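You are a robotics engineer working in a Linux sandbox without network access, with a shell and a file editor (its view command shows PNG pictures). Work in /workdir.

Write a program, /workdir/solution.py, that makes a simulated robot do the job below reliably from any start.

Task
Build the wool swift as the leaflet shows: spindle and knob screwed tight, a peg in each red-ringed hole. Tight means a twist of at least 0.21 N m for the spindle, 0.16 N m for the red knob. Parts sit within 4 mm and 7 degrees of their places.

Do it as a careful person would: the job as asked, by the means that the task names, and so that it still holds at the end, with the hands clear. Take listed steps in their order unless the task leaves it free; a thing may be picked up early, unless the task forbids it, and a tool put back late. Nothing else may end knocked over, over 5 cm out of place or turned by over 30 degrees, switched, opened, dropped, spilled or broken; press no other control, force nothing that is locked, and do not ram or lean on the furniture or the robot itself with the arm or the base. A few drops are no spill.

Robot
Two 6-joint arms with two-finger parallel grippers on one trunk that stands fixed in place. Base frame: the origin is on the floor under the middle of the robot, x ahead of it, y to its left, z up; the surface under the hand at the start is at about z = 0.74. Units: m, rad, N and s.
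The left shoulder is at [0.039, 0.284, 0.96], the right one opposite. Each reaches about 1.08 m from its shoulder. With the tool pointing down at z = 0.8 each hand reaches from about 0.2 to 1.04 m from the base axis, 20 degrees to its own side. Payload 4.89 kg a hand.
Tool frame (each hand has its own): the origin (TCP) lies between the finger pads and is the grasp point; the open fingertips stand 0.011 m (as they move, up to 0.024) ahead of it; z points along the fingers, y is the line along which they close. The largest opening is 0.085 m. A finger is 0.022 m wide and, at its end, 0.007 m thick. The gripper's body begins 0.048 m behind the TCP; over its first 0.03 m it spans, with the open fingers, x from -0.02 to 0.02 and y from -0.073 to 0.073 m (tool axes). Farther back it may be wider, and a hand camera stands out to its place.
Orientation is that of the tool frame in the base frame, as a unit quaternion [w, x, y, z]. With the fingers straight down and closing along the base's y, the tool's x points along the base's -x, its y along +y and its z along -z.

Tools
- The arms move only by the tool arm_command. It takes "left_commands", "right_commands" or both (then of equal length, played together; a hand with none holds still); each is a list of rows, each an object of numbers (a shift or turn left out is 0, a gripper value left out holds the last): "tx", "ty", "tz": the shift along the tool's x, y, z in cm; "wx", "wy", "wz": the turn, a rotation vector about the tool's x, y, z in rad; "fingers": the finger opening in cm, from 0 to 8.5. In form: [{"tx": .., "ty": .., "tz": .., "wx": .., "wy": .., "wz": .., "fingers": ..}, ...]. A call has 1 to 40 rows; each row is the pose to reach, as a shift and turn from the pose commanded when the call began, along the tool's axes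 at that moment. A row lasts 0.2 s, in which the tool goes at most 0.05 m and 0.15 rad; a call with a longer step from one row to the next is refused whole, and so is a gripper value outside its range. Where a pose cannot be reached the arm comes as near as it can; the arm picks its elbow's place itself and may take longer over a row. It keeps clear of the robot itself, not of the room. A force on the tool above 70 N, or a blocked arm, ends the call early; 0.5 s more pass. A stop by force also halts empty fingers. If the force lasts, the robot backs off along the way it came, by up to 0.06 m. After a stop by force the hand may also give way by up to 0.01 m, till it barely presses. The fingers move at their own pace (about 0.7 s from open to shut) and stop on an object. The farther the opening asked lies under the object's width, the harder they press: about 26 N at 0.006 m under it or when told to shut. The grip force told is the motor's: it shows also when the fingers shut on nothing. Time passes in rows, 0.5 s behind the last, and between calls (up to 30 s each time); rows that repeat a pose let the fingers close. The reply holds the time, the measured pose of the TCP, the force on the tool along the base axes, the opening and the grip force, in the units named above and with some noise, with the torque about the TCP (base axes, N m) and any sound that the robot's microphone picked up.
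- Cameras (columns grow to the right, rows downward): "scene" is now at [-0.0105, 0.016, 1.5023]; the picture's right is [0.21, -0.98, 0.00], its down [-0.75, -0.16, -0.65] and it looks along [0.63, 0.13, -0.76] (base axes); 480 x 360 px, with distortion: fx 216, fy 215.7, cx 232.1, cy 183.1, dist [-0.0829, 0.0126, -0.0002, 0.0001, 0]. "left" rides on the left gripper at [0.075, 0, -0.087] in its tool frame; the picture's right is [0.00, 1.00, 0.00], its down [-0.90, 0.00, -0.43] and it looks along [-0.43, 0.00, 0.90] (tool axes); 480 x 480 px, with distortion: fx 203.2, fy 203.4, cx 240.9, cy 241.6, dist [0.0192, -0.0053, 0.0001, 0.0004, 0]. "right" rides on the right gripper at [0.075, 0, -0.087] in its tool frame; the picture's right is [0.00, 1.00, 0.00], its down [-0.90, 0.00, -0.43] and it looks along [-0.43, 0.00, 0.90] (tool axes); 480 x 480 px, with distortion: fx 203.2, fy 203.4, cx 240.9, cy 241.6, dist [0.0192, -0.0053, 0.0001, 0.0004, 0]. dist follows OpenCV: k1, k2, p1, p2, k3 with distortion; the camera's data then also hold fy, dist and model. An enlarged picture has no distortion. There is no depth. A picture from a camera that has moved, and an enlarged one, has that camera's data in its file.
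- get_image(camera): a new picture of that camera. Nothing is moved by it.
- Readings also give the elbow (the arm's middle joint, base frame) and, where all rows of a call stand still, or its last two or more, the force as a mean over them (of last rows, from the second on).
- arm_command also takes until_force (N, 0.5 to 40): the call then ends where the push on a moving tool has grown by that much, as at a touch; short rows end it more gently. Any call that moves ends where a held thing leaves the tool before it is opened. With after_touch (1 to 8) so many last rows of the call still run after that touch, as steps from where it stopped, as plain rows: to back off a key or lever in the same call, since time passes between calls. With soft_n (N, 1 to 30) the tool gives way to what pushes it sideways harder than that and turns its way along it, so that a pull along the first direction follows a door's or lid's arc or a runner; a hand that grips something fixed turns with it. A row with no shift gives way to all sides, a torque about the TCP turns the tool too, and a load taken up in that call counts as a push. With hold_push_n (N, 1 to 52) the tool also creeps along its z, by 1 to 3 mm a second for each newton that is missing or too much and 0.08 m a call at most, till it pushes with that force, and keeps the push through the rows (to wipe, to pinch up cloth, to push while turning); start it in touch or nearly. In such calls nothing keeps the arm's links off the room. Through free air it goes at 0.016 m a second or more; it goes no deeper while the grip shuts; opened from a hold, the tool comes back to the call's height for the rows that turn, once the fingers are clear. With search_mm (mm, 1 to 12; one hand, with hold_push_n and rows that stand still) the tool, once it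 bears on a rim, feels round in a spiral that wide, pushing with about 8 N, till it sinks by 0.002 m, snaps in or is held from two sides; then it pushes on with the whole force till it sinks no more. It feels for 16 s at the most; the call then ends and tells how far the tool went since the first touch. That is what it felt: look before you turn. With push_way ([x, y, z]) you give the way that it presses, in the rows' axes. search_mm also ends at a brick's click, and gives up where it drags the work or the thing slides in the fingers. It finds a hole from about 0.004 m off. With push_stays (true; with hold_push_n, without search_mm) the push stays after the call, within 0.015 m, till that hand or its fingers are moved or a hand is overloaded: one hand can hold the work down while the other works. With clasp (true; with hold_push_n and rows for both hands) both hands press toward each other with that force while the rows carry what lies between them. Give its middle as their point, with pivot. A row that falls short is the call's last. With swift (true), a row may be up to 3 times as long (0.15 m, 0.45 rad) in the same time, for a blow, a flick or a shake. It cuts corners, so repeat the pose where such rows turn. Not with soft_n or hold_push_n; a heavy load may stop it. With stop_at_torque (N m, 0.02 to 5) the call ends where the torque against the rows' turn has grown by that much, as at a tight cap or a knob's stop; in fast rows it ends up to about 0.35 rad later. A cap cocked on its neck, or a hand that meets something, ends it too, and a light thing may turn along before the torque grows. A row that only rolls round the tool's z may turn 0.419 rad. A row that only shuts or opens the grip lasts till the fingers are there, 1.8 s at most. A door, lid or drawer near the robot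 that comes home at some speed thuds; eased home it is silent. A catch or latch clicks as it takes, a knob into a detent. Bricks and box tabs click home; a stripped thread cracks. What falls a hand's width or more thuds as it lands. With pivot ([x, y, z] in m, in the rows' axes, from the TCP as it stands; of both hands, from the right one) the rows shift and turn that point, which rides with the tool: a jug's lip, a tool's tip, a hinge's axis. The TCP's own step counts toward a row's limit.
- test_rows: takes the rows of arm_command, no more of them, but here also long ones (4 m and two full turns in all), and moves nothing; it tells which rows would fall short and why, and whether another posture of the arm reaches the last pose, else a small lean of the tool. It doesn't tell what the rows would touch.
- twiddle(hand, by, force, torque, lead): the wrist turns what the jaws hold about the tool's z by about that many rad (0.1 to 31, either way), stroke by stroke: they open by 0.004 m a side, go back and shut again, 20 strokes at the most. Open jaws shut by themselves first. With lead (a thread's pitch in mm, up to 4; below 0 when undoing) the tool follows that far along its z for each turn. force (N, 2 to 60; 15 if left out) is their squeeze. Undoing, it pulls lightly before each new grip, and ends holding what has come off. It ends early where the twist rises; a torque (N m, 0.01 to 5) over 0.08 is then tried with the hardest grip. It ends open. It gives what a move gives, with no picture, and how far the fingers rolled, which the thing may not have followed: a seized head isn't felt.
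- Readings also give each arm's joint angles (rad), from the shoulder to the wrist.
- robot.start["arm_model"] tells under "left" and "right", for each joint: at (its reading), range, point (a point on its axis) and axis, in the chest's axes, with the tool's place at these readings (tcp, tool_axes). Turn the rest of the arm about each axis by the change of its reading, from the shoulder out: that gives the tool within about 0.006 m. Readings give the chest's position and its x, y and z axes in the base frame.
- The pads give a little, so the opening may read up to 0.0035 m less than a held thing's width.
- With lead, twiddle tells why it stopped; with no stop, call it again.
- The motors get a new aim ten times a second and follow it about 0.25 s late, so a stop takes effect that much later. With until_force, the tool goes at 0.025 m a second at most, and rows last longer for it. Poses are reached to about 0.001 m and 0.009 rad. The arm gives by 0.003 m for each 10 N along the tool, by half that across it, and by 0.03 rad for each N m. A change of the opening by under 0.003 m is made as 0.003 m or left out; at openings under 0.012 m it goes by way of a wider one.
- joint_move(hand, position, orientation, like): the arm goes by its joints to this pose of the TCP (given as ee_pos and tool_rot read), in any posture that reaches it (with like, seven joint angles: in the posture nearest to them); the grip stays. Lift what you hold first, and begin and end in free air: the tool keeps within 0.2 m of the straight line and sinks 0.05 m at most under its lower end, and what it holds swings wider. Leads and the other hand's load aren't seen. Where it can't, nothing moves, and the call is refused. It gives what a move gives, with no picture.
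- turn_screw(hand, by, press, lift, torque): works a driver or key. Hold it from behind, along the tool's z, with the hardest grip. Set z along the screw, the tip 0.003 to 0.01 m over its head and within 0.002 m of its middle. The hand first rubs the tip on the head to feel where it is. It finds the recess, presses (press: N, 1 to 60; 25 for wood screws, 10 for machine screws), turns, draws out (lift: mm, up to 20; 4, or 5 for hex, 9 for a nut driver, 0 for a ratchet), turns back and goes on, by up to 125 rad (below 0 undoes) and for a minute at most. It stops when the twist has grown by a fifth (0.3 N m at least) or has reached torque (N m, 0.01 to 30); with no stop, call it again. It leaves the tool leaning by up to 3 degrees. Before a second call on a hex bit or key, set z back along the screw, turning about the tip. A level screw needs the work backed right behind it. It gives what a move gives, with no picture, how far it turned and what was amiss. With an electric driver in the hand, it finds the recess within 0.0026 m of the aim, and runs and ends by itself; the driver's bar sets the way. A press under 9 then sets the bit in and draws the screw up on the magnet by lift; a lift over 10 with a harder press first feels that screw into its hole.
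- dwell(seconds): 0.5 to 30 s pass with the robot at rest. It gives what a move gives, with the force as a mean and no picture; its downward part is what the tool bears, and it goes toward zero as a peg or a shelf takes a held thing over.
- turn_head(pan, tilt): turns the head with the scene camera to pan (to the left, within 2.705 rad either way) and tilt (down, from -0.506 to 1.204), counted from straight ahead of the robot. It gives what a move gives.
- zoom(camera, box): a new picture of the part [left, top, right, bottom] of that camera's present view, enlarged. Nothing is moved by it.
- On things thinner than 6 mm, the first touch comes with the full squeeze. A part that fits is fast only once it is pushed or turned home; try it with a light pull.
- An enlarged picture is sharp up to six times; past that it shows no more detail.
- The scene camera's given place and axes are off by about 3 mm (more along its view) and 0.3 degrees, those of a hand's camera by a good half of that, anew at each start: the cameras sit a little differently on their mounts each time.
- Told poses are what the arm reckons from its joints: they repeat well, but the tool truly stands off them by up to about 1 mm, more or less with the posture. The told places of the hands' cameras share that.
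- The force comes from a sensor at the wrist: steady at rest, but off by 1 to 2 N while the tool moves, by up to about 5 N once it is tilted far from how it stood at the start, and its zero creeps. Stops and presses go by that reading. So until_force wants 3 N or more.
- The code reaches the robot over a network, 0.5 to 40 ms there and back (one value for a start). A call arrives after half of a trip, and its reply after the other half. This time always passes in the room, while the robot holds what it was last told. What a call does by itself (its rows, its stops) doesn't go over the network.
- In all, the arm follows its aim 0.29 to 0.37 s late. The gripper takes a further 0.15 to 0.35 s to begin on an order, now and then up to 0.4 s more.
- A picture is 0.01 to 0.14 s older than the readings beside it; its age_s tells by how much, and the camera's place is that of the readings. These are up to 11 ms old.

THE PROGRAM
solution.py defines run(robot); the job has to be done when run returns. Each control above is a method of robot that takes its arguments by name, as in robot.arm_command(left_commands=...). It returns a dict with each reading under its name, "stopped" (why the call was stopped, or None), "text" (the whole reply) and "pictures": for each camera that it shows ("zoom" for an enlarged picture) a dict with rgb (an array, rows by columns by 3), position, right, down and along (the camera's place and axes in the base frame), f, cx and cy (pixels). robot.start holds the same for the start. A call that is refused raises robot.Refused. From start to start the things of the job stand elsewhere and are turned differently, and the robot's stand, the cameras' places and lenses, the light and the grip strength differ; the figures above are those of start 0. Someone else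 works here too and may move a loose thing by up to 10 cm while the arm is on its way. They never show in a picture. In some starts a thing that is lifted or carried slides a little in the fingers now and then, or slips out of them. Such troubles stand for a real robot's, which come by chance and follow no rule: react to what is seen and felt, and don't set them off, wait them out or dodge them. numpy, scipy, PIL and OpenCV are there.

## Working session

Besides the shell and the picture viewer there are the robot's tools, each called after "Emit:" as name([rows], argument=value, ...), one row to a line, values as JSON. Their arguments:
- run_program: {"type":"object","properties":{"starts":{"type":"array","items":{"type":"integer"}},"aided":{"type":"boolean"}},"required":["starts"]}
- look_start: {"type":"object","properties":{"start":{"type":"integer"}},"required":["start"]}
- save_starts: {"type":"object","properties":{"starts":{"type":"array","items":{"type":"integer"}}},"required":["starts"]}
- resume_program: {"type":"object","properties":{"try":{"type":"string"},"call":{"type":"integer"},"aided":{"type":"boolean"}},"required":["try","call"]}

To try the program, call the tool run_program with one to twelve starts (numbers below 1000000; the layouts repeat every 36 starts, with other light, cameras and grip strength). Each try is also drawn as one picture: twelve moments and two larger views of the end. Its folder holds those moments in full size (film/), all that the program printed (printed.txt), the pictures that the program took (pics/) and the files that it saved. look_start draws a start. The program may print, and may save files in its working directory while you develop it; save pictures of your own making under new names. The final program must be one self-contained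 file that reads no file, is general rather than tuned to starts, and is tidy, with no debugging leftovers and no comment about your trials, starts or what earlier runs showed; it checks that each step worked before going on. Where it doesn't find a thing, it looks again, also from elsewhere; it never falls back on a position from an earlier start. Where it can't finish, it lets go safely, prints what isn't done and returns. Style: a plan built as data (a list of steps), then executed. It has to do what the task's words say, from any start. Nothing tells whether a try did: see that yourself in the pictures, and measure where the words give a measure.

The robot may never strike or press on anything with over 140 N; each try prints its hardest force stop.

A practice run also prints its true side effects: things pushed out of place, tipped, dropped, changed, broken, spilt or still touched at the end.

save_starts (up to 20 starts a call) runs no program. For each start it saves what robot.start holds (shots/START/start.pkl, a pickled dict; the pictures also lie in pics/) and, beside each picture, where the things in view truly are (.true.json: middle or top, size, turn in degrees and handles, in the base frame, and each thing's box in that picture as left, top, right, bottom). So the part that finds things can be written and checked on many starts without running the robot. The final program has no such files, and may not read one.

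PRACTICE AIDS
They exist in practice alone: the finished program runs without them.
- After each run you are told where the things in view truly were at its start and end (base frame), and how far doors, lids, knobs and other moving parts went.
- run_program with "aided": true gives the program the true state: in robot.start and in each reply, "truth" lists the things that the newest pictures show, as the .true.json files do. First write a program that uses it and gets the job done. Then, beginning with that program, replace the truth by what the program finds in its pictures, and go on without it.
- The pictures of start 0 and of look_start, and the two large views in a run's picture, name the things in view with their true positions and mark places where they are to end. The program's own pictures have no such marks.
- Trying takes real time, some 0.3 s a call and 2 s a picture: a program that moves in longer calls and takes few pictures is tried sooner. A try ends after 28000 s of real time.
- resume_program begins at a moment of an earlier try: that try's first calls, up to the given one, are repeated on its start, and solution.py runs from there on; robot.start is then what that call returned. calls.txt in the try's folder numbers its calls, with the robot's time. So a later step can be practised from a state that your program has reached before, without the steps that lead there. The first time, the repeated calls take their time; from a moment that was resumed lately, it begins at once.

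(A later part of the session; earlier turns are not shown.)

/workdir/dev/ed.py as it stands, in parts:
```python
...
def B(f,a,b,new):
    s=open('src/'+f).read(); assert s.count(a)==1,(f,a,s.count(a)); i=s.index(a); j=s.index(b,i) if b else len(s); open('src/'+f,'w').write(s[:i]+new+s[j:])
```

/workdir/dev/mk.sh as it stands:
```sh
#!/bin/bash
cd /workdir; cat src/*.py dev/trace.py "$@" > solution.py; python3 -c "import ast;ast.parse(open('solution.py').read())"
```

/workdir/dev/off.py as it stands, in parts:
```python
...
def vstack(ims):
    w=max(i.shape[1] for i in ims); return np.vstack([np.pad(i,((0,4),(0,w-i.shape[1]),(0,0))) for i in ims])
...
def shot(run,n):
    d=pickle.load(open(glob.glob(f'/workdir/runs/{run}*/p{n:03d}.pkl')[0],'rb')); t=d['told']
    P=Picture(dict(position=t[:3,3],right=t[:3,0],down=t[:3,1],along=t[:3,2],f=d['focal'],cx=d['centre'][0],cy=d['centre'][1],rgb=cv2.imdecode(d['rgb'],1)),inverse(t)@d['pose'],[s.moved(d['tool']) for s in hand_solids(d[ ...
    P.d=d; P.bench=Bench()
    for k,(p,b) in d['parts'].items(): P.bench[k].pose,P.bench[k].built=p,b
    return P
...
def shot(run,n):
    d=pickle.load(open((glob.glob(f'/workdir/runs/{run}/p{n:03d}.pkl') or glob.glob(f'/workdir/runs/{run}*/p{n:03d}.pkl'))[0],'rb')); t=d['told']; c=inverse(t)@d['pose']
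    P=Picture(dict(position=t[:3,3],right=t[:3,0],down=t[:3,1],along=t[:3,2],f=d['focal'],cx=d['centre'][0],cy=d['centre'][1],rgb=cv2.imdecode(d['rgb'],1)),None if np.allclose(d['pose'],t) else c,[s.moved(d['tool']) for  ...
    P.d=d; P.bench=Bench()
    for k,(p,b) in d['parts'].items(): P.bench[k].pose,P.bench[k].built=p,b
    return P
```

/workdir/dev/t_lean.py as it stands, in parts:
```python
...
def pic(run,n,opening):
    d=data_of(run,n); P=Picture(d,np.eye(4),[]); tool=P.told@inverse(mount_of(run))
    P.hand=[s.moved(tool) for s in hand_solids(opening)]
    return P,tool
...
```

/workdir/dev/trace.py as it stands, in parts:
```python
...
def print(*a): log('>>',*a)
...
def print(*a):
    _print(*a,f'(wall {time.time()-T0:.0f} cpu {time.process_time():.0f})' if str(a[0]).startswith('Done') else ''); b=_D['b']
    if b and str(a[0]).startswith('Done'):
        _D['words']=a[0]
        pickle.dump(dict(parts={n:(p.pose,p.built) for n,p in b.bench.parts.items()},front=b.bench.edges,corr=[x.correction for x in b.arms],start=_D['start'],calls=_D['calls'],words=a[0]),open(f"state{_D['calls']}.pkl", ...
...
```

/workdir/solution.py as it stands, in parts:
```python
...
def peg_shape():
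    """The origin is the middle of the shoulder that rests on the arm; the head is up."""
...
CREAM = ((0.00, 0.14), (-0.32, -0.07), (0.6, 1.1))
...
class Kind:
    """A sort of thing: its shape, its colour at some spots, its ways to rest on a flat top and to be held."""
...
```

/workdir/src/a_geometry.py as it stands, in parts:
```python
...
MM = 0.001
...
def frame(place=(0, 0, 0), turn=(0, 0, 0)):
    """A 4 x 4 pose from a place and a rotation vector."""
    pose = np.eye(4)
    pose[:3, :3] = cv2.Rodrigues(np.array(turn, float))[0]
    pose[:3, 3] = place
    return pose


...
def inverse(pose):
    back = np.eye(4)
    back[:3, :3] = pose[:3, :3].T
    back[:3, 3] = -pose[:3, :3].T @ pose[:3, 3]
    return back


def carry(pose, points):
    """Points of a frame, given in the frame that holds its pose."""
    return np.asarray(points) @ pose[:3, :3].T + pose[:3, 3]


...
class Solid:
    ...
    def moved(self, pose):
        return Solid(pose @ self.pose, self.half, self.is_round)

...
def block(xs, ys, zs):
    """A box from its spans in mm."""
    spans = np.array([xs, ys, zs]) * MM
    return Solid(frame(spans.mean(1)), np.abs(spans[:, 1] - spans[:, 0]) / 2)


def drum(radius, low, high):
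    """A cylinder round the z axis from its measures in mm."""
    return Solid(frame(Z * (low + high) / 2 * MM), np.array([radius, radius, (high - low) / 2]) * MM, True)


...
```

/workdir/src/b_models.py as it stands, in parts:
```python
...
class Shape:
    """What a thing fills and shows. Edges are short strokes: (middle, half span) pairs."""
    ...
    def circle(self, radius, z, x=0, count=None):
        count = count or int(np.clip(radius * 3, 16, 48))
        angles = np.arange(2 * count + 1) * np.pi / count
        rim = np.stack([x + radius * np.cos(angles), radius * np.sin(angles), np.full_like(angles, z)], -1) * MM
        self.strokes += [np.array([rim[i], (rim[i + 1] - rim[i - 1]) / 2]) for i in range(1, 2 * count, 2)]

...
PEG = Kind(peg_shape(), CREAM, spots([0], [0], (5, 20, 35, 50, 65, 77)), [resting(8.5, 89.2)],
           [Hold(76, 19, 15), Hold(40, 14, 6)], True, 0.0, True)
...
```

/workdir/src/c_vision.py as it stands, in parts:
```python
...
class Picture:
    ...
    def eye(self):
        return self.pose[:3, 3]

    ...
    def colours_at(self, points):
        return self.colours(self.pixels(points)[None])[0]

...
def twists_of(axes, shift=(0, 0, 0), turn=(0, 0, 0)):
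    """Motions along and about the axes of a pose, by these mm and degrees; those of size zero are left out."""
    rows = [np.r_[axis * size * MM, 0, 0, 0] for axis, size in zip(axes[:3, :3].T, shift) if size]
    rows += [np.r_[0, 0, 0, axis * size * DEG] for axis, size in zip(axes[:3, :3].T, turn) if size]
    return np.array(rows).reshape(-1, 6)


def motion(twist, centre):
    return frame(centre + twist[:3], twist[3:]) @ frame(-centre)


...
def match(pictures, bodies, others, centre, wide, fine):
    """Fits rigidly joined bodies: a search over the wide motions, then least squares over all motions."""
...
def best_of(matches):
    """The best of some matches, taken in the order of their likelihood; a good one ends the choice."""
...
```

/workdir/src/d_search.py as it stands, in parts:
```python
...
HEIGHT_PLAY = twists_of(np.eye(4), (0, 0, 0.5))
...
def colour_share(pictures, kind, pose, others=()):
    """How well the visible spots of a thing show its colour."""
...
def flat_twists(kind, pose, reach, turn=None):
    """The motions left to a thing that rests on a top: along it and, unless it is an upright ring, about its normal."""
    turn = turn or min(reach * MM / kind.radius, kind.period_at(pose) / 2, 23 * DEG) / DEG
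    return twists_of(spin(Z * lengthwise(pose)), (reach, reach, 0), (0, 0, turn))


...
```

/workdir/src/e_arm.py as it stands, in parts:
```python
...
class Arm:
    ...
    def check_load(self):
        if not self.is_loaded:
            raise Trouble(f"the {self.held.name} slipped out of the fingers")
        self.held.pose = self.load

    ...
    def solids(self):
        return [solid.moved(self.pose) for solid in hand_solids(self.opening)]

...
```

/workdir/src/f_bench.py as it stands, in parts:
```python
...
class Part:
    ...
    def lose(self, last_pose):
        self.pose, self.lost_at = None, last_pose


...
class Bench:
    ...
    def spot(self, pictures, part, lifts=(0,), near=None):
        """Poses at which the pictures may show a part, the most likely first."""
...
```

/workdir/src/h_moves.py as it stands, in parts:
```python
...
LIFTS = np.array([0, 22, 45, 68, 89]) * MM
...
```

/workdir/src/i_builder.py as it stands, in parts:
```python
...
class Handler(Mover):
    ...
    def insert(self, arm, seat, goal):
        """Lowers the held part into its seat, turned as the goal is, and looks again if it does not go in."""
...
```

View /tmp/peg.png

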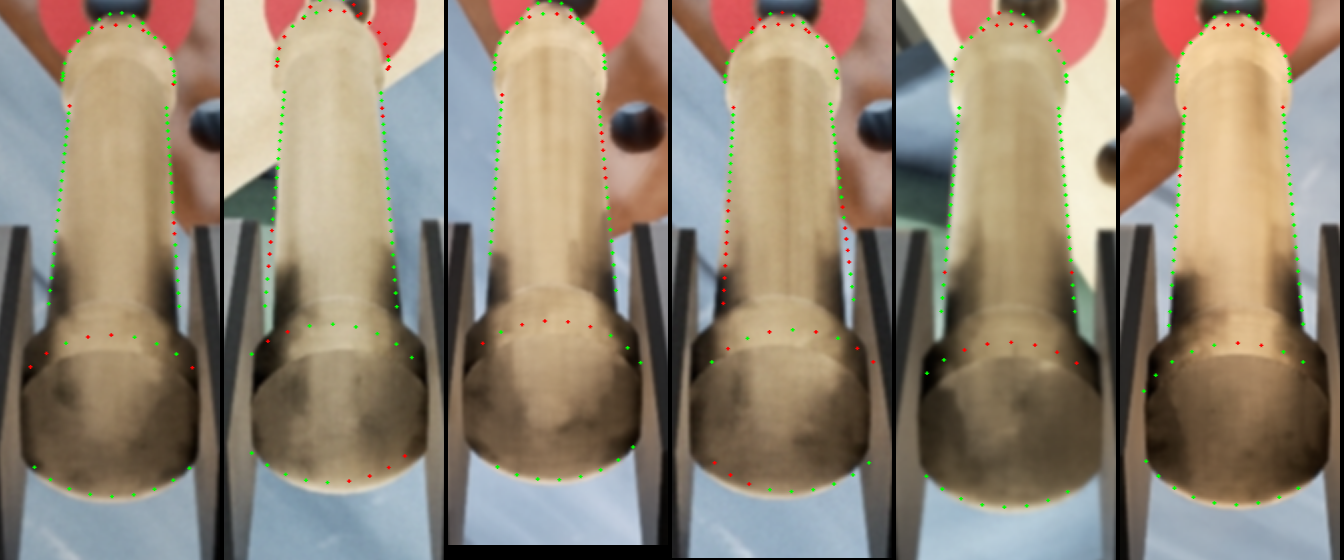

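```bash
cd /workdir && cat > dev/t_peg2.py <<'E'
exec(open('/workdir/dev/off.py').read())
S=[]
for f in sorted(glob.glob('/workdir/runs/03[0-3]_start*/p[0-9]*.pkl')+glob.glob('/workdir/runs/043_start*/p[0-9]*.pkl')):
    d=pickle.load(open(f,'rb'))
    if not d.get('held') or 'peg' not in d['held']: continue
    g=d['grasp']
    if abs(g[2,2])<0.995 or abs(g[2,3]-0.085)>0.002: continue
    P=shot(f.split('/')[-2],int(f[-7:-4])); S.append((P,P.bench.solids(P.bench[d['held']]),d['tool'],d['tool']@g))
print(len(S))
def shape(hr=9.5,hz=80,sr=8.5,sz=0,tr=5,tz=-14.5,br=7,top=None):
    s=Shape([drum(5,-15,0),drum(8.5,0,5),drum(7,5,73),drum(9.5,73,min(hz,81.5)),drum(5,80,84)],barrels=[(5,-14,-1),(8.5,0,5),(br,11,66),(9.5,73,80)])
    for r,z in ((sr,sz),(hr,hz),(tr,tz))+((top,) if top else ()): s.circle(r,z)
    return s
def ev(**k):
    s=shape(**k); a=[];b=[];dz=[];tip=[]
    for P,o,tool,load in S:
        pads=carry(tool,Z*15*MM); fine=twists_of(tool,(0,0,0.3),(0.3,0,0.3))
        f=match([P],[(s,load)],o,pads,twists_of(tool,(2,2,0),(0,1.5,0)),fine); a.append(f.support)
        tip.append(carry(inverse(tool)@f.motion@load,-Z*15*MM)[0])
    a=np.array(a); print(k,f'mean {a.mean():.3f} under.78 {(a<0.78).sum()} tip x {np.mean(tip)*1000:.2f} sd {np.std(tip)*1000:.2f}',flush=True)
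ev()
for hz in (80.5,81,81.5,82): ev(hz=hz)
for hz in (80.5,81,81.5): ev(hz=hz,hr=9.2)
for tz,tr in ((-14,5),(-15,5),(-14.5,4.6),(-13.5,5),(-14.5,4.2)): ev(hz=81,tz=tz,tr=tr)
for sr,sz in ((8.5,0.7),(8.2,0),(8.8,0),(8.5,1.4)): ev(hz=81,sr=sr,sz=sz)
for br in (6.7,6.85,7.15): ev(hz=81,br=br)
E
python3 dev/t_peg2.py
```

```text
67
{} mean 0.794 under.78 35 tip x 0.73 sd 0.90
{'hz': 80.5} mean 0.792 under.78 28 tip x 0.57 sd 0.83
{'hz': 81} mean 0.778 under.78 32 tip x 0.38 sd 0.80
{'hz': 81.5} mean 0.785 under.78 31 tip x 0.31 sd 0.87
{'hz': 82} mean 0.785 under.78 33 tip x 0.23 sd 0.91
{'hz': 80.5, 'hr': 9.2} mean 0.836 under.78 20 tip x 0.72 sd 0.99
{'hz': 81, 'hr': 9.2} mean 0.837 under.78 19 tip x 0.66 sd 0.97
{'hz': 81.5, 'hr': 9.2} mean 0.826 under.78 21 tip x 0.50 sd 0.90
{'hz': 81, 'tz': -14, 'tr': 5} mean 0.780 under.78 34 tip x 0.40 sd 0.81
{'hz': 81, 'tz': -15, 'tr': 5} mean 0.788 under.78 34 tip x 0.46 sd 0.97
{'hz': 81, 'tz': -14.5, 'tr': 4.6} mean 0.774 under.78 38 tip x 0.80 sd 0.89
{'hz': 81, 'tz': -13.5, 'tr': 5} mean 0.791 under.78 33 tip x 0.50 sd 0.83
{'hz': 81, 'tz': -14.5, 'tr': 4.2} mean 0.774 under.78 38 tip x 0.80 sd 0.89
{'hz': 81, 'sr': 8.5, 'sz': 0.7} mean 0.774 under.78 39 tip x 0.79 sd 0.96
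{'hz': 81, 'sr': 8.2, 'sz': 0} mean 0.792 under.78 29 tip x 1.18 sd 1.06
{'hz': 81, 'sr': 8.8, 'sz': 0} mean 0.787 under.78 37 tip x 0.05 sd 0.81
{'hz': 81, 'sr': 8.5, 'sz': 1.4} mean 0.764 under.78 40 tip x 1.07 sd 0.93
{'hz': 81, 'br': 6.7} mean 0.778 under.78 35 tip x 0.34 sd 0.85
{'hz': 81, 'br': 6.85} mean 0.789 under.78 28 tip x 0.58 sd 0.84
{'hz': 81, 'br': 7.15} mean 0.770 under.78 35 tip x 0.19 sd 0.78
```

```bash
cd /workdir && python3 - <<'E'
s=open('dev/t_peg2.py').read().split('\nev()\n')[0]
s+='''
def ev3(**k):
    s=shape(**k); a=[];z2=[];z3=[];s3=[];tip=[]
    for P,o,tool,load in S:
        pads=carry(tool,Z*15*MM); fine=twists_of(tool,(0,0,0.3),(0.3,0,0.3))
        f=match([P],[(s,load)],o,pads,twists_of(tool,(2,2,0),(0,1.5,0)),fine); a.append(f.support)
        tip.append(carry(inverse(tool)@f.motion@load,-Z*15*MM)[0])
        f=match([P],[(s,load)],o,pads,np.vstack([twists_of(np.eye(4),(0,0,18)),twists_of(tool,(3,1,0),(6,12,0))]),fine); s3.append(f.support)
        z3.append(carry(inverse(tool)@f.motion@load,Z*76*MM)[2]-0.009)
    a=np.array(a); z3=np.array(z3)*1000; s3=np.array(s3)
    print(k,f'mean {a.mean():.3f} under {(a<0.78).sum()} tip x {np.mean(tip)*1000:.2f} sd {np.std(tip)*1000:.2f} | wide {s3.mean():.3f} z {np.median(z3):.1f} sd {z3.std():.1f} wins {((a<0.78)&(s3>a+0.08)).sum()}',flush=True)
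ev3()
for hr,hz in ((9.2,81),(9.0,81),(8.8,81),(9.0,80.5),(9.0,81.5),(8.8,81.5),(8.6,81.5),(8.6,82)): ev3(hr=hr,hz=hz)
for sr,br in ((8.8,7),(8.8,6.85),(8.5,6.85),(8.65,6.85)): ev3(hr=9,hz=81,sr=sr,br=br)
'''
open('dev/t_peg3.py','w').write(s)
E
python3 dev/t_peg3.py
```

```text
67
{} mean 0.794 under 35 tip x 0.73 sd 0.90 | wide 0.787 z -0.6 sd 2.9 wins 13
{'hr': 9.2, 'hz': 81} mean 0.837 under 19 tip x 0.66 sd 0.97 | wide 0.819 z 1.1 sd 2.2 wins 8
{'hr': 9.0, 'hz': 81} mean 0.845 under 15 tip x 0.60 sd 0.97 | wide 0.826 z 0.4 sd 2.0 wins 6
{'hr': 8.8, 'hz': 81} mean 0.830 under 22 tip x 0.47 sd 0.91 | wide 0.820 z -0.4 sd 1.6 wins 5
{'hr': 9.0, 'hz': 80.5} mean 0.840 under 18 tip x 0.64 sd 0.95 | wide 0.814 z 0.1 sd 1.8 wins 6
{'hr': 9.0, 'hz': 81.5} mean 0.840 under 19 tip x 0.49 sd 0.92 | wide 0.823 z 1.0 sd 1.7 wins 6
{'hr': 8.8, 'hz': 81.5} mean 0.834 under 20 tip x 0.42 sd 0.91 | wide 0.822 z 0.3 sd 1.5 wins 5
{'hr': 8.6, 'hz': 81.5} mean 0.811 under 28 tip x 0.33 sd 0.87 | wide 0.816 z -0.7 sd 1.4 wins 5
{'hr': 8.6, 'hz': 82} mean 0.823 under 24 tip x 0.28 sd 0.90 | wide 0.808 z -0.2 sd 1.6 wins 4
{'hr': 9, 'hz': 81, 'sr': 8.8, 'br': 7} mean 0.822 under 16 tip x 0.18 sd 0.89 | wide 0.807 z 0.6 sd 1.9 wins 4
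{'hr': 9, 'hz': 81, 'sr': 8.8, 'br': 6.85} mean 0.840 under 15 tip x 0.34 sd 0.94 | wide 0.811 z -1.2 sd 1.8 wins 4
{'hr': 9, 'hz': 81, 'sr': 8.5, 'br': 6.85} mean 0.828 under 20 tip x 0.85 sd 0.99 | wide 0.824 z -1.5 sd 1.8 wins 10
{'hr': 9, 'hz': 81, 'sr': 8.65, 'br': 6.85} mean 0.840 under 17 tip x 0.55 sd 0.98 | wide 0.829 z -1.2 sd 1.7 wins 8
```

```bash
cd /workdir && cat > dev/t_peg4.py <<'E'
src=open('/workdir/dev/t_lean.py').read().split("if __name__")[0]; exec(src)
def shape(hr=9.5,hz=80,sr=8.5):
    s=Shape([drum(5,-15,0),drum(8.5,0,5),drum(7,5,73),drum(9.5,73,80),drum(5,80,85)],barrels=[(5,-14,-1),(8.5,0,5),(7,11,66),(9.5,73,80)])
    for r,z in ((sr,0),(hr,hz),(5,-14.5)): s.circle(r,z)
    return s
S=[]
for f in sorted(glob.glob('/workdir/runs/03[0-3]_start*/p[0-9]*.pkl')+glob.glob('/workdir/runs/043_start*/p[0-9]*.pkl')):
    d=pickle.load(open(f,'rb'))
    if d.get('held') or not d.get('truth') or not 0.025<d['opening']<0.04: continue
    for name,(pose,built) in d['parts'].items():
        if 'peg' in name and pose is not None and not built and pose[2,2]>0.99:
            head=carry(inverse(d['tool']),carry(pose,Z*0.076))
            if np.hypot(*head[:2])<0.012 and head[2]<0.075:
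                T=[t for t in d['truth'] if t['name']=='peg']
                if not T: continue
                c=min((np.array(t['centre']) for t in T),key=lambda c:np.linalg.norm(c[:2]-pose[:2,3]))
                P=shot(f.split('/')[-2],int(f[-7:-4])); S.append((P,P.bench.solids(P.bench[name]),pose,c,head[2]>0.03,f))
print(len(S))
for k in (dict(),dict(hr=9,hz=81),dict(hr=9,hz=81,sr=8.7)):
    s=shape(**k)
    for far in (True,False):
        R=[]
        for P,o,pose,c,isfar,f in S:
            if isfar!=far: continue
            m=best_of(match([P],[(s,pose)],o,pose[:3,3],flat_twists(PEG,pose,r),HEIGHT_PLAY) for r in ((8,16) if far else (4,8)))
            p=m.motion@pose; e=(p[:3,3]-c)*(1,1,0); et=P.d['tool'][:3,:3].T@e
            R.append((m.support,colour_share([P],PEG,p,o),et[0]*1000,et[1]*1000))
        R=np.array(R); print(k,'far' if far else 'near',len(R),f'sup {R[:,0].mean():.3f} min {R[:,0].min():.2f} <.78: {(R[:,0]<0.78).sum()} colour {np.median(R[:,1]):.2f} <.3: {(R[:,1]<0.3).sum()} both {((R[:,1]<0.3)&(R[:,0]<0.78)).sum()} err',R[:,2:].mean(0),R[:,2:].std(0),flush=True)
cols=[]
for P,o,pose,c,isfar,f in S:
    pts=carry(pose,PEG.spots); rgb=P.colours_at(pts)+0.02
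    cols+=[(isfar,np.log(r/g),np.log(b/g),g) for r,g,b in rgb]
cols=np.array(cols)
for far in (1,0): print(far,np.percentile(cols[cols[:,0]==far][:,1:],[2,10,50,90,98],axis=0).T)
for n,z in ((314,59),(317,9),(330,9),(346,9),(371,9),(383,9),(400,9)):
    P,tool=pic('044_start23',n,0.035); head=carry(tool,Z*z*MM); pose=frame((head[0],head[1],0.764))
    board=[block((-200,200),(-200,200),(-24,0)).moved(pose)]
    out=[]
    for k in (dict(),dict(hr=9,hz=81,sr=8.7)):
        m=best_of(match([P],[(shape(**k),pose)],board,pose[:3,3],flat_twists(PEG,pose,r),HEIGHT_PLAY) for r in (4,8)); p=m.motion@pose
        out.append(f'{m.support:.2f} col {colour_share([P],PEG,p):.2f}')
    rgb=P.colours_at(carry(p,PEG.spots))+0.02
    print(n,out,np.round(np.log(rgb[:,0]/rgb[:,1]),2),np.round(np.log(rgb[:,2]/rgb[:,1]),2),np.round(rgb[:,1],2))
E
python3 dev/t_peg4.py
```

```text
145
{} far 73 sup 0.857 min 0.06 <.78: 6 colour 0.99 <.3: 0 both 0 err [-10.5969  12.2783] [ 90.5386 104.905 ]
{} near 72 sup 0.827 min 0.61 <.78: 17 colour 0.91 <.3: 3 both 0 err [-0.0536 -0.0446] [0.8313 0.8233]
{'hr': 9, 'hz': 81} far 73 sup 0.930 min 0.17 <.78: 1 colour 0.99 <.3: 0 both 0 err [-10.4956  12.2454] [ 92.0318 104.5513]
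{'hr': 9, 'hz': 81} near 72 sup 0.936 min 0.67 <.78: 1 colour 0.91 <.3: 2 both 0 err [ 0.3246 -0.0409] [0.7001 0.8281]
{'hr': 9, 'hz': 81, 'sr': 8.7} far 73 sup 0.926 min 0.18 <.78: 1 colour 0.99 <.3: 0 both 0 err [-10.5565  12.2484] [ 92.036  104.5562]
{'hr': 9, 'hz': 81, 'sr': 8.7} near 72 sup 0.933 min 0.82 <.78: 0 colour 0.91 <.3: 2 both 0 err [ 0.2287 -0.0389] [0.6899 0.8257]
1 [[ 0.044   0.0551  0.1084  0.168   0.2117]
 [-0.3666 -0.3217 -0.2327 -0.1255 -0.0871]
 [ 0.5383  0.6179  0.7481  0.8557  0.9302]]
0 [[ 0.0702  0.0825  0.1252  0.189   0.2322]
 [-0.3856 -0.3436 -0.2654 -0.1941 -0.1445]
 [ 0.5322  0.5885  0.6886  0.7914  0.8317]]
314 ['0.85 col 0.56', '0.83 col 0.58'] [0.22 0.19 0.18 0.18 0.14 0.15] [-0.4  -0.33 -0.32 -0.31 -0.21 -0.22] [0.72 0.8  0.81 0.8  0.88 0.88]
317 ['0.85 col 0.09', '0.91 col 0.12'] [0.28 0.23 0.2  0.2  0.19 0.2 ] [-0.45 -0.41 -0.36 -0.35 -0.34 -0.32] [0.63 0.72 0.76 0.75 0.77 0.73]
330 ['0.80 col 0.10', '0.70 col 0.07'] [0.27 0.22 0.21 0.2  0.2  0.21] [-0.43 -0.39 -0.37 -0.36 -0.36 -0.33] [0.63 0.69 0.7  0.7  0.69 0.67]
346 ['0.75 col 0.21', '0.63 col 0.21'] [0.25 0.2  0.2  0.19 0.18 0.23] [-0.44 -0.36 -0.34 -0.32 -0.3  -0.36] [0.67 0.76 0.76 0.77 0.76 0.63]
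371 ['0.80 col 0.18', '0.66 col 0.18'] [0.28 0.22 0.2  0.2  0.19 0.19] [-0.46 -0.41 -0.36 -0.34 -0.33 -0.31] [0.57 0.67 0.7  0.7  0.7  0.69]
383 ['0.66 col 0.15', '0.77 col 0.15'] [0.28 0.23 0.21 0.19 0.2  0.19] [-0.45 -0.41 -0.36 -0.33 -0.35 -0.3 ] [0.54 0.61 0.65 0.67 0.64 0.64]
400 ['0.74 col 0.13', '0.85 col 0.12'] [0.29 0.23 0.2  0.19 0.2  0.2 ] [-0.45 -0.41 -0.36 -0.33 -0.37 -0.31] [0.61 0.7  0.75 0.76 0.73 0.72]
```

```bash
cd /workdir && cp -r src /tmp/src_v1 && cp solution.py /workdir/dev/solution_v1.py && cat dev/ed.py && python3 - <<'E'
exec(open('dev/ed.py').read())
S('b_models',"for radius, z in ((8.5, 0), (9.5, 80), (5, -14.5)):","for radius, z in ((8.7, 0), (9, 81), (5, -14.5)):")
S('b_models',"PINE = (","BIRCH = ((0.00, 0.19), (-0.36, -0.07), (0.55, 1.1))\nPINE = (")
S('b_models',"PEG = Kind(peg_shape(), CREAM,","PEG = Kind(peg_shape(), BIRCH,")
E
grep -n "def check_grasp" -A 14 src/*.py; grep -h "spot peg" runs/0[34]*/log.txt | head -5; grep -c "spot peg" runs/0[34]*/log.txt | grep -v ":0"
```

```text
import os; os.chdir('/workdir')
def S(f,a,b):
    s=open('src/'+f).read(); assert s.count(a)==1,(f,a,s.count(a)); open('src/'+f,'w').write(s.replace(a,b))
def B(f,a,b,new):
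    s=open('src/'+f).read(); assert s.count(a)==1,(f,a,s.count(a)); i=s.index(a); j=s.index(b,i) if b else len(s); open('src/'+f,'w').write(s[:i]+new+s[j:])
src/h_moves.py:172:    def check_grasp(self, arm, picture):
src/h_moves.py-173-        """Notes how the held part sits in the fingers, as it may have slid."""
src/h_moves.py-174-        arm.check_load()
src/h_moves.py-175-        part, pads = arm.held, carry(arm.pose, Z * 15 * MM)
src/h_moves.py-176-        found = best_of(match([picture], [(part.kind.shape, arm.load)], self.bench.solids(part), pads,
src/h_moves.py-177-                              twists_of(arm.pose, shift, turn), twists_of(arm.pose, (0, 0, 0.3), (0.3, 0, 0.3)))
src/h_moves.py-178-                        for shift, turn in (((2, 2, 0), (0, 1.5, 0)), ((8, 3, 8), (0, 12, 0))))
src/h_moves.py-179-        if found.support < 0.45:
src/h_moves.py-180-            raise Trouble(f"the {part.name} is not seen in the fingers")
src/h_moves.py-181-        arm.grasp = inverse(arm.pose) @ found.motion @ arm.load
src/h_moves.py-182-        part.pose = arm.load
[427 1375s]   spot peg 1 p102-105 6s [ 0.451 -0.056  0.748] err(-321.0 119.9 -55.0) tilt25; [ 0.87  -0.057  0.772] err(-12.5 24.7 -25.0); 
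[441 1405s]   spot peg 1 p106-113 8s [ 0.358 -0.012  0.748] err(-451.4 129.8 -55.0) tilt25; [ 0.569 -0.421  0.748] err(-240.3 -281.0 -55.0) tilt25; 
[510 1565s]   spot peg 2 p138-141 6s [ 0.643 -0.04   0.748] err(0.8 -0.6 -0.0) tilt89; [ 0.579 -0.026  0.748] err(3.8 -1.0 -0.0) tilt89; 
[524 1595s]   spot peg 2 p142-149 8s [ 0.641 -0.039  0.748] err(-1.5 0.0 -0.0) tilt89; [ 0.563 -0.02   0.748] err(-12.2 2.4 -0.0) tilt89; 
[540 1633s]   spot peg 2 p150-159 9s [ 0.642 -0.039  0.748] err(-0.6 -0.3 -0.0) tilt89; [ 0.564 -0.021  0.748] err(-11.4 2.1 -0.0) tilt89; 
runs/037_start37/log.txt:14
runs/038_start11/log.txt:3
runs/039_start11/log.txt:4
runs/040_start11/log.txt:4
runs/041_start37/log.txt:9Traceback (most recent call last):
  File "<stdin>", line 2, in <module>
  File "<string>", line 3, in S
FileNotFoundError: [Errno 2] No such file or directory: 'src/b_models'
```

```bash
cd /workdir && python3 - <<'E'
exec(open('dev/ed.py').read())
S('b_models.py',"for radius, z in ((8.5, 0), (9.5, 80), (5, -14.5)):","for radius, z in ((8.7, 0), (9, 81), (5, -14.5)):")
S('b_models.py',"PINE = (","BIRCH = ((0.00, 0.19), (-0.36, -0.07), (0.55, 1.1))\nPINE = (")
S('b_models.py',"PEG = Kind(peg_shape(), CREAM,","PEG = Kind(peg_shape(), BIRCH,")
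B('h_moves.py','''        """Notes how the held part sits in the fingers, as it may have slid."""''','        if found.support < 0.45:','''        """Notes how the held part sits in the fingers, as it may have slid. A peg may also hang askew by its head."""
        arm.check_load()
        part, tool = arm.held, arm.pose
        searches = [twists_of(tool, (2, 2, 0), (0, 1.5, 0)), twists_of(tool, (8, 3, 8), (0, 12, 0))]
        if part.kind is PEG:
            searches.insert(1, np.vstack([twists_of(np.eye(4), (0, 0, 16)), twists_of(tool, (3, 1, 0), (6, 12, 0))]))
        pads, play = carry(tool, Z * 15 * MM), twists_of(tool, (0, 0, 0.3), (0.3, 0, 0.3))
        found = best_of(match([picture], [(part.kind.shape, arm.load)], self.bench.solids(part), pads, twists, play)
                        for twists in searches)
''')
S('h_moves.py',"        arm.grasp = inverse(arm.pose) @ found.motion @ arm.load\n","        arm.grasp = inverse(tool) @ found.motion @ arm.load\n")
E
cat > dev/t_spot.py <<'E'
exec(open('/workdir/dev/off.py').read())
import re
old={'__name__':'old'}; sys.modules['old']=type(sys)('old'); old=sys.modules['old'].__dict__; exec(open('/workdir/dev/solution_v1.py').read(),old)
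seen=set()
for log in sorted(glob.glob('/workdir/runs/0[34]*/log.txt')):
    run=log.split('/')[-2]
    for line in open(log):
        m=re.search(r'spot (peg \d) p(\d+)-(\d+)',line)
        if not m or int(m[3])-int(m[2])>3: continue
        Ps=[shot(run,n) for n in range(int(m[2]),int(m[3])+1)]; d=Ps[0].d
        T=[np.array(t['centre']) for p in Ps for t in p.d['truth'] or [] if t['name']=='peg']
        out=[]
        for g in (old,G):
            b=g['Bench'](); b.edges=(0.3,-0.45,0.8)
            for k,(p,bu) in d['parts'].items(): b[k].pose,b[k].built=p,bu
            last=d['tool'].copy(); last[2,3]=0.8; b[m[1]].lose(last)
            r=b.spot(Ps,b[m[1]],LIFTS,last)
            out.append(' '.join(f'{min([np.linalg.norm(carry(p,Z*0.0345)-c) for c in T] or [9])*1000:.0f}' for p in r[:3]))
        print(run,m[0],'| old',out[0],'| new',out[1],flush=True)
E
timeout 560 python3 dev/t_spot.py
```

```text
037_start37 spot peg 1 p102-105 | old 0 297 37 | new 1 299 297
037_start37 spot peg 2 p138-141 | old 1 4 14 | new 1 1 15
037_start37 spot peg 2 p166-169 | old 1 11 11 | new 1 11 2
037_start37 spot peg 3 p201-204 | old 1 12 196 | new 1 12 199
037_start37 spot peg 4 p221-224 | old 1 12 12 | new 1 13 12
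037_start37 spot peg 4 p235-238 | old 9 18 15 | new 9 18 9
037_start37 spot peg 4 p262-265 | old 185 4 18 | new 185 4 17
038_start11 spot peg 1 p8-11 | old 1 12 210 | new 2 12 191
038_start11 spot peg 3 p35-38 | old 2 10 242 | new 10 2 243
038_start11 spot peg 4 p50-53 | old 2 11 9 | new 11 2 8
039_start11 spot peg 1 p8-11 | old 1 456 457 | new 1 411 457
039_start11 spot peg 2 p23-26 | old 2 272 305 | new 2 269 40
039_start11 spot peg 3 p38-41 | old 1 46 234 | new 1 35 304
039_start11 spot peg 4 p53-56 | old 2 11 151 | new 2 11 147
040_start11 spot peg 1 p8-11 | old 2 13 233 | new 1 13 233
040_start11 spot peg 2 p23-26 | old 11 1 17 | new 1 19 3
040_start11 spot peg 3 p39-42 | old 2 31 242 | new 2 32 46
040_start11 spot peg 4 p54-57 | old 11 1 17 | new 11 2 17
041_start37 spot peg 1 p6-9 | old 1 12 1 | new 1 1 12
041_start37 spot peg 2 p18-21 | old 1 386 149 | new 218 1 149
041_start37 spot peg 2 p53-56 | old 2 345 134 | new 143 1 218
041_start37 spot peg 2 p95-98 | old 214 147 220 | new 2 151 149
```

```bash
cd /workdir && dev/mk.sh
```

```text
(no output)
```

Emit:
run_program(starts=[22,23], aided=true)

```text
start 22: the program ran to its end; ended at 1152 s after 376 calls; force stops 0; side effects: none; picture: runs/045_start22/film.png
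truly, at the start (base frame, m): lower foot middle [0.907, 0.356, 0.753], turned 125.0 degrees; upper foot middle [0.768, 0.169, 0.753], turned 87.0 degrees; wooden spacer middle [0.76, -0.162, 0.775], turned -90.0 degrees; bearing ring middle [0.73, -0.1, 0.768], turned -90.0 degrees; dark arm middle [0.81, 0.532, 0.749], turned 0.0 degrees; pale arm middle [0.809, 0.653, 0.749], turned -164.0 degrees; brass collar middle [0.68, -0.162, 0.768], turned -90.0 degrees; peg middle [0.94, -0.1, 0.798], turned -90.0 degrees; peg middle [0.94, -0.16, 0.798], turned -90.0 degrees; peg middle [0.885, -0.1, 0.798], turned -90.0 degrees; peg middle [0.885, -0.16, 0.798], turned -90.0 degrees; spindle middle [0.662, -0.245, 0.753], turned -99.0 degrees; red knob middle [0.825, -0.165, 0.776], turned -90.0 degrees
truly, at the end (base frame, m): lower foot middle [0.511, 0.113, 0.753], turned 44.0 degrees; upper foot middle [0.511, 0.113, 0.753], turned -46.0 degrees; wooden spacer middle [0.511, 0.113, 0.791], turned -66.0 degrees; bearing ring middle [0.511, 0.113, 0.806], turned -96.0 degrees; dark arm middle [0.511, 0.113, 0.82], turned -91.0 degrees; pale arm middle [0.511, 0.113, 0.82], turned 179.0 degrees; brass collar middle [0.511, 0.113, 0.833], turned -46.0 degrees; peg middle [0.361, 0.114, 0.863], turned -60.0 degrees; peg middle [0.661, 0.111, 0.863], turned -78.0 degrees; peg middle [0.513, 0.263, 0.863], turned -60.0 degrees; peg middle [0.509, -0.037, 0.863], turned -61.0 degrees; spindle middle [0.511, 0.113, 0.798], turned 100.0 degrees; red knob middle [0.511, 0.113, 0.852], turned -63.0 degrees; sieve plate middle [0.66, -0.83, 0.752], turned -90.0 degrees; lavender basket middle [0.72, -0.745, 0.775], turned -90.0 degrees
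1 troubles; [376 1152s] >> Done: move the hands clear. (wall 1137 cpu 68)

start 23: the program ran to its end; ended at 1097 s after 351 calls; force stops 0; side effects: none; picture: runs/045_start23/film.png
truly, at the start (base frame, m): lower foot middle [0.883, 0.15, 0.753], turned 68.0 degrees; upper foot middle [0.695, -0.02, 0.753], turned 93.0 degrees; wooden spacer middle [0.633, -0.293, 0.775], turned -107.0 degrees; bearing ring middle [0.621, -0.225, 0.768], turned -107.0 degrees; dark arm middle [0.753, 0.397, 0.749], turned -5.0 degrees; pale arm middle [0.778, 0.546, 0.749], turned 173.0 degrees; brass collar middle [0.556, -0.271, 0.768], turned -107.0 degrees; peg middle [0.823, -0.285, 0.798], turned -107.0 degrees; peg middle [0.806, -0.343, 0.798], turned -107.0 degrees; peg middle [0.77, -0.269, 0.798], turned -107.0 degrees; peg middle [0.753, -0.327, 0.798], turned -107.0 degrees; spindle middle [0.871, -0.081, 0.753], turned -177.0 degrees; red knob middle [0.694, -0.315, 0.776], turned -107.0 degrees; parts board middle [0.685, -0.275, 0.752], turned -107.0 degrees
truly, at the end (base frame, m): lower foot middle [0.516, 0.113, 0.753], turned 43.0 degrees; upper foot middle [0.516, 0.113, 0.753], turned 133.0 degrees; wooden spacer middle [0.516, 0.113, 0.791], turned -70.0 degrees; bearing ring middle [0.515, 0.113, 0.806], turned -86.0 degrees; dark arm middle [0.516, 0.113, 0.82], turned -91.0 degrees; pale arm middle [0.516, 0.113, 0.82], turned 178.0 degrees; brass collar middle [0.516, 0.113, 0.833], turned -69.0 degrees; peg middle [0.666, 0.108, 0.863], turned -76.0 degrees; peg middle [0.366, 0.117, 0.863], turned -61.0 degrees; peg middle [0.512, -0.037, 0.863], turned -92.0 degrees; peg middle [0.52, 0.263, 0.863], turned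 -61.0 degrees; spindle middle [0.516, 0.113, 0.798], turned 171.0 degrees; red knob middle [0.516, 0.113, 0.852], turned -78.0 degrees
0 troubles; [351 1097s] >> Done: move the hands clear. (wall 1088 cpu 62)
```

```bash
cd /workdir && for s in 22 23; do echo == $s; grep -E "grasp|Trouble|Looking|MOVED|tighten|STOP|track ov[0-9]+ peg" runs/045_start$s/log.txt | cut -c1-170; done
```

```text
== 22
[23 65s]   STOP arm_command stopped in row 17 (left hand): the held thing left the tool; the commanded pose is now the measured one
[23 65s] >> Trouble: the left arm was stopped on its way: stopped in row 17 (left hand): the held thing left the tool; the commanded pose is now the measured one. 
[26 70s] >> Looking for the lower foot. 
[43 110s]   grasp ov017 lower foot 0.37/75 0.69/74 (-3.2 -0.7 -2.5) (0.0 -0.5 0.2) err(0.6 -1.3 2.2) yaw-0.3
[76 195s]   grasp ov030 upper foot 1.00/57 (0.8 1.8 -0.0) (0.0 0.0 0.0) err(0.8 0.9 -0.1) yaw0.4
[92 231s]   grasp ov034 spindle 0.92/125 (-1.0 1.2 0.2) (0.1 -0.5 -0.2) err(0.1 0.8 -0.8)
[115 449s]   STOP twiddle it turns too hard, or the strokes slip, at about 0.08 N m
[153 495s]   tighten True zero 0.01 22 28 36 44 32 30 27 25 17 24 34 40 32 34 25 23 15 27 35 44 36 35 29 17 17 22 34 44 27 | lower foot:44/0.753 dark arm:0/0.749 spindle:
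[167 529s]   grasp ov041 spacer 1.00/71 (-0.0 0.2 -0.0) (-0.0 0.3 0.0) err(0.6 0.7 0.3)
[184 575s]   grasp ov045 bearing ring 0.91/78 (0.1 1.3 0.1) (0.0 0.5 -0.0) err(0.5 0.8 0.2)
[200 610s]   grasp ov049 dark arm 0.99/75 (2.7 1.4 2.3) (0.1 -3.6 -0.2) err(1.1 1.6 0.3) yaw-0.1 tilt2
[215 645s]   grasp ov053 pale arm 1.00/51 (-0.0 0.7 -0.0) (-0.0 0.1 -0.2) err(1.2 0.9 -0.4) yaw-0.2
[232 688s]   grasp ov057 collar 1.00/53 (-1.0 0.5 -0.0) (-0.0 -0.2 0.0) err(0.8 1.3 -0.1)
[247 720s]   grasp ov061 knob 0.98/64 (0.4 0.0 0.0) (-0.1 -0.1 0.0) err(0.3 -0.0 -0.3) tilt1
[269 939s]   STOP twiddle it turns too hard, or the strokes slip, at about 0.39 N m
[283 960s]   tighten True zero 0.03 13 8 19 31 43 43 | lower foot:44/0.753 dark arm:-96/0.82 spindle:101/0.798 red knob:-62/0.852 -> lower foot:44/0.753 dark arm:-97/0.82
[303 1017s]   track ov068 peg 1 OK 0.90/92 (0.9 1.1 0.2) (0.0) err(-0.1 1.0 0.5) 
[306 1022s]   track ov069 peg 1 OK 0.93/94 (0.1 0.0 0.1) (0.0) err(0.0 1.0 0.5) 
[310 1030s]   grasp ov070 peg 1 0.97/87 (-0.1 -0.2 0.1) (0.5 0.9 -0.0) err(-0.1 0.4 -0.1)
[317 1041s]   track ov071 peg 1 OK 0.98/92 (0.2 0.3 0.2) (0.0) err(0.4 1.0 -0.2) 
[319 1046s]   track ov072 peg 2 OK 0.98/92 (0.7 0.9 0.1) (0.0) err(0.0 0.8 0.5) 
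[322 1051s]   track ov073 peg 2 OK 0.88/94 (0.3 0.2 0.0) (0.0) err(0.3 1.0 0.5) 
[326 1060s]   grasp ov074 peg 2 0.92/86 (-0.2 -0.4 0.1) (0.5 0.2 -0.0) err(-0.2 1.3 -0.5)
[333 1071s]   track ov075 peg 2 OK 1.00/92 (-0.3 0.4 -0.1) (0.0) err(0.5 0.7 1.2) 
[335 1077s]   track ov076 peg 3 OK 0.97/94 (0.9 1.1 0.0) (0.0) err(-0.0 0.8 0.5) 
[338 1082s]   track ov077 peg 3 OK 0.98/92 (0.4 0.2 0.1) (0.0) err(0.3 1.0 0.5) 
[342 1090s]   grasp ov078 peg 3 0.95/88 (-0.0 -0.3 0.1) (0.6 0.2 -0.1) err(-0.3 1.4 0.3) tilt1
[349 1102s]   track ov079 peg 3 OK 0.97/79 (0.8 0.4 -0.0) (0.0) err(-0.0 1.3 0.2) 
[351 1106s]   track ov080 peg 4 OK 0.95/94 (0.6 1.2 0.2) (0.0) err(-0.1 0.8 0.5) 
[354 1111s]   track ov081 peg 4 OK 0.96/92 (0.4 0.1 0.0) (0.0) err(0.3 0.9 0.5) 
[358 1122s]   grasp ov082 peg 4 0.91/88 (0.1 0.3 -0.1) (0.1 0.2 -0.0) err(-0.6 1.1 -0.8)
[373 1142s]   track ov083 peg 4 OK 0.99/79 (0.2 0.3 -0.3) (0.0) err(-0.4 1.3 0.8) 
== 23
[24 63s]   grasp ov011 lower foot 0.79/79 (-0.8 -2.4 -0.2) (-0.0 0.2 0.2) err(2.3 -1.6 0.2) yaw-0.2
[57 144s]   grasp ov024 upper foot 1.00/53 (0.3 -0.9 0.0) (-0.0 0.1 -0.2) err(0.8 -1.9 0.0) yaw-0.5
[68 167s]   MOVED spindle (-0.8 13.1 0.0) (6.4)
[75 184s]   grasp ov028 spindle 0.89/124 (-0.7 -1.3 0.5) (-0.0 -1.3 0.0) err(0.9 -1.7 0.5)
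[112 433s]   tighten True zero -0.04 5 29 52 48 | lower foot:44/0.753 dark arm:-5/0.749 spindle:-171/0.798 red knob:-107/0.776 -> lower foot:43/0.753 dark arm:-5/0.749 sp
[126 467s]   grasp ov035 spacer 0.96/83 (0.6 -1.2 0.0) (-0.1 0.1 0.0) err(1.8 -1.1 0.1) tilt1
[144 508s]   grasp ov039 bearing ring 0.91/71 (0.5 -1.1 -0.1) (-0.0 -0.3 -0.0) err(1.3 -0.8 -0.5)
[163 553s]   grasp ov043 dark arm 1.00/69 (-0.6 0.6 0.1) (0.0 0.3 0.2) err(0.9 -2.0 -0.2) yaw0.2
[185 603s]   grasp ov047 pale arm 1.00/58 (0.1 -1.7 0.0) (-0.0 0.0 0.4) err(1.4 -2.1 -0.3) yaw0.4 tilt1
[206 651s]   grasp ov051 collar 0.96/59 (0.2 -1.2 -0.1) (-0.0 -0.2 -0.0) err(1.4 -1.2 -0.6) tilt1
[220 680s]   grasp ov055 knob 0.91/64 (0.9 -0.3 0.0) (0.1 0.4 -0.0) err(0.5 -1.4 -0.5)
[246 898s]   STOP twiddle it turns too hard, or the strokes slip, at about 0.46 N m
[264 920s]   tighten True zero -0.01 34 30 27 24 18 15 12 6 19 43 48 | lower foot:43/0.753 dark arm:-99/0.82 spindle:172/0.798 red knob:-76/0.852 -> lower foot:43/0.753 d
[286 975s]   track ov062 peg 1 OK 0.93/92 (0.6 0.0 0.1) (0.0) err(0.8 -1.2 0.5) 
[289 980s]   track ov063 peg 1 OK 0.86/94 (-0.0 -0.3 -0.3) (0.0) err(0.8 -1.5 0.5) 
[293 990s]   grasp ov064 peg 1 0.85/85 (0.9 -0.4 0.2) (-0.6 -0.2 -0.0) err(1.3 -0.8 -0.5) tilt1
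[300 1001s]   track ov065 peg 1 OK 0.98/90 (0.1 -0.2 -0.1) (0.0) err(1.4 -0.4 0.4) 
[302 1006s]   track ov066 peg 2 OK 0.89/92 (0.8 -0.0 0.0) (0.0) err(1.0 -1.7 0.5) 
[305 1011s]   track ov067 peg 2 OK 0.98/94 (-0.0 -0.1 -0.3) (0.0) err(0.9 -1.9 0.5) 
[309 1018s]   grasp ov068 peg 2 0.85/87 (0.5 -0.2 0.1) (-0.6 -0.1 -0.0) err(1.2 -1.5 0.1) tilt1
[316 1029s]   track ov069 peg 2 OK 1.00/92 (-0.2 -0.4 -0.2) (0.0) err(1.0 -1.1 0.6) 
[318 1033s]   track ov070 peg 3 OK 0.90/92 (0.6 -0.1 0.1) (0.0) err(0.5 -0.9 0.5) 
[321 1038s]   track ov071 peg 3 OK 0.93/94 (-0.0 -0.2 -0.3) (0.0) err(0.5 -1.1 0.5) 
[325 1049s]   grasp ov072 peg 3 0.91/84 (0.5 -0.7 0.0) (-0.5 -0.4 -0.0) err(1.2 -1.1 0.6) tilt1
[332 1059s]   track ov073 peg 3 OK 0.95/92 (-0.1 -0.5 -0.5) (0.0) err(1.3 -0.9 1.3) 
[334 1065s]   track ov074 peg 4 OK 0.92/92 (1.0 -0.1 0.1) (0.0) err(0.9 -1.4 0.5) 
[337 1070s]   track ov075 peg 4 OK 0.97/94 (-0.5 -0.2 -0.4) (0.0) err(0.4 -1.6 0.5) 
[341 1078s]   grasp ov076 peg 4 0.84/85 (-0.0 -0.3 0.2) (-0.5 -0.4 -0.0) err(1.6 -1.3 -0.0) tilt1
[348 1088s]   track ov077 peg 4 OK 0.97/92 (0.4 -0.2 -0.2) (0.0) err(1.0 -0.6 -0.3) 
```

```bash
cd /workdir && cat src/*.py > solution.py && python3 dev/lint.py | grep -v "unused local"; diff dev/solution_v1.py solution.py; grep -n -i -E "truth|trace|open\(|pickle|imwrite|debug" solution.py; md5sum solution.py; cp solution.py dev/solution_v2.py
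```

```text
unknown attributes ['Refused', 'start', 'x']
long lines 0 of 2137
301c301
<     for radius, z in ((8.5, 0), (9.5, 80), (5, -14.5)):
---
>     for radius, z in ((8.7, 0), (9, 81), (5, -14.5)):
361a362
> BIRCH = ((0.00, 0.19), (-0.36, -0.07), (0.55, 1.1))
446c447
< PEG = Kind(peg_shape(), CREAM, spots([0], [0], (5, 20, 35, 50, 65, 77)), [resting(8.5, 89.2)],
---
> PEG = Kind(peg_shape(), BIRCH, spots([0], [0], (5, 20, 35, 50, 65, 77)), [resting(8.5, 89.2)],
1698c1699
<         """Notes how the held part sits in the fingers, as it may have slid."""
---
>         """Notes how the held part sits in the fingers, as it may have slid. A peg may also hang askew by its head."""
1700,1703c1701,1707
<         part, pads = arm.held, carry(arm.pose, Z * 15 * MM)
<         found = best_of(match([picture], [(part.kind.shape, arm.load)], self.bench.solids(part), pads,
<                               twists_of(arm.pose, shift, turn), twists_of(arm.pose, (0, 0, 0.3), (0.3, 0, 0.3)))
<                         for shift, turn in (((2, 2, 0), (0, 1.5, 0)), ((8, 3, 8), (0, 12, 0))))
---
>         part, tool = arm.held, arm.pose
>         searches = [twists_of(tool, (2, 2, 0), (0, 1.5, 0)), twists_of(tool, (8, 3, 8), (0, 12, 0))]
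>         if part.kind is PEG:
>             searches.insert(1, np.vstack([twists_of(np.eye(4), (0, 0, 16)), twists_of(tool, (3, 1, 0), (6, 12, 0))]))
>         pads, play = carry(tool, Z * 15 * MM), twists_of(tool, (0, 0, 0.3), (0.3, 0, 0.3))
>         found = best_of(match([picture], [(part.kind.shape, arm.load)], self.bench.solids(part), pads, twists, play)
>                         for twists in searches)
1706c1710
<         arm.grasp = inverse(arm.pose) @ found.motion @ arm.load
---
>         arm.grasp = inverse(tool) @ found.motion @ arm.load
afb7b68a412ed4a3ffd4ea9819844bc2  solution.py
```

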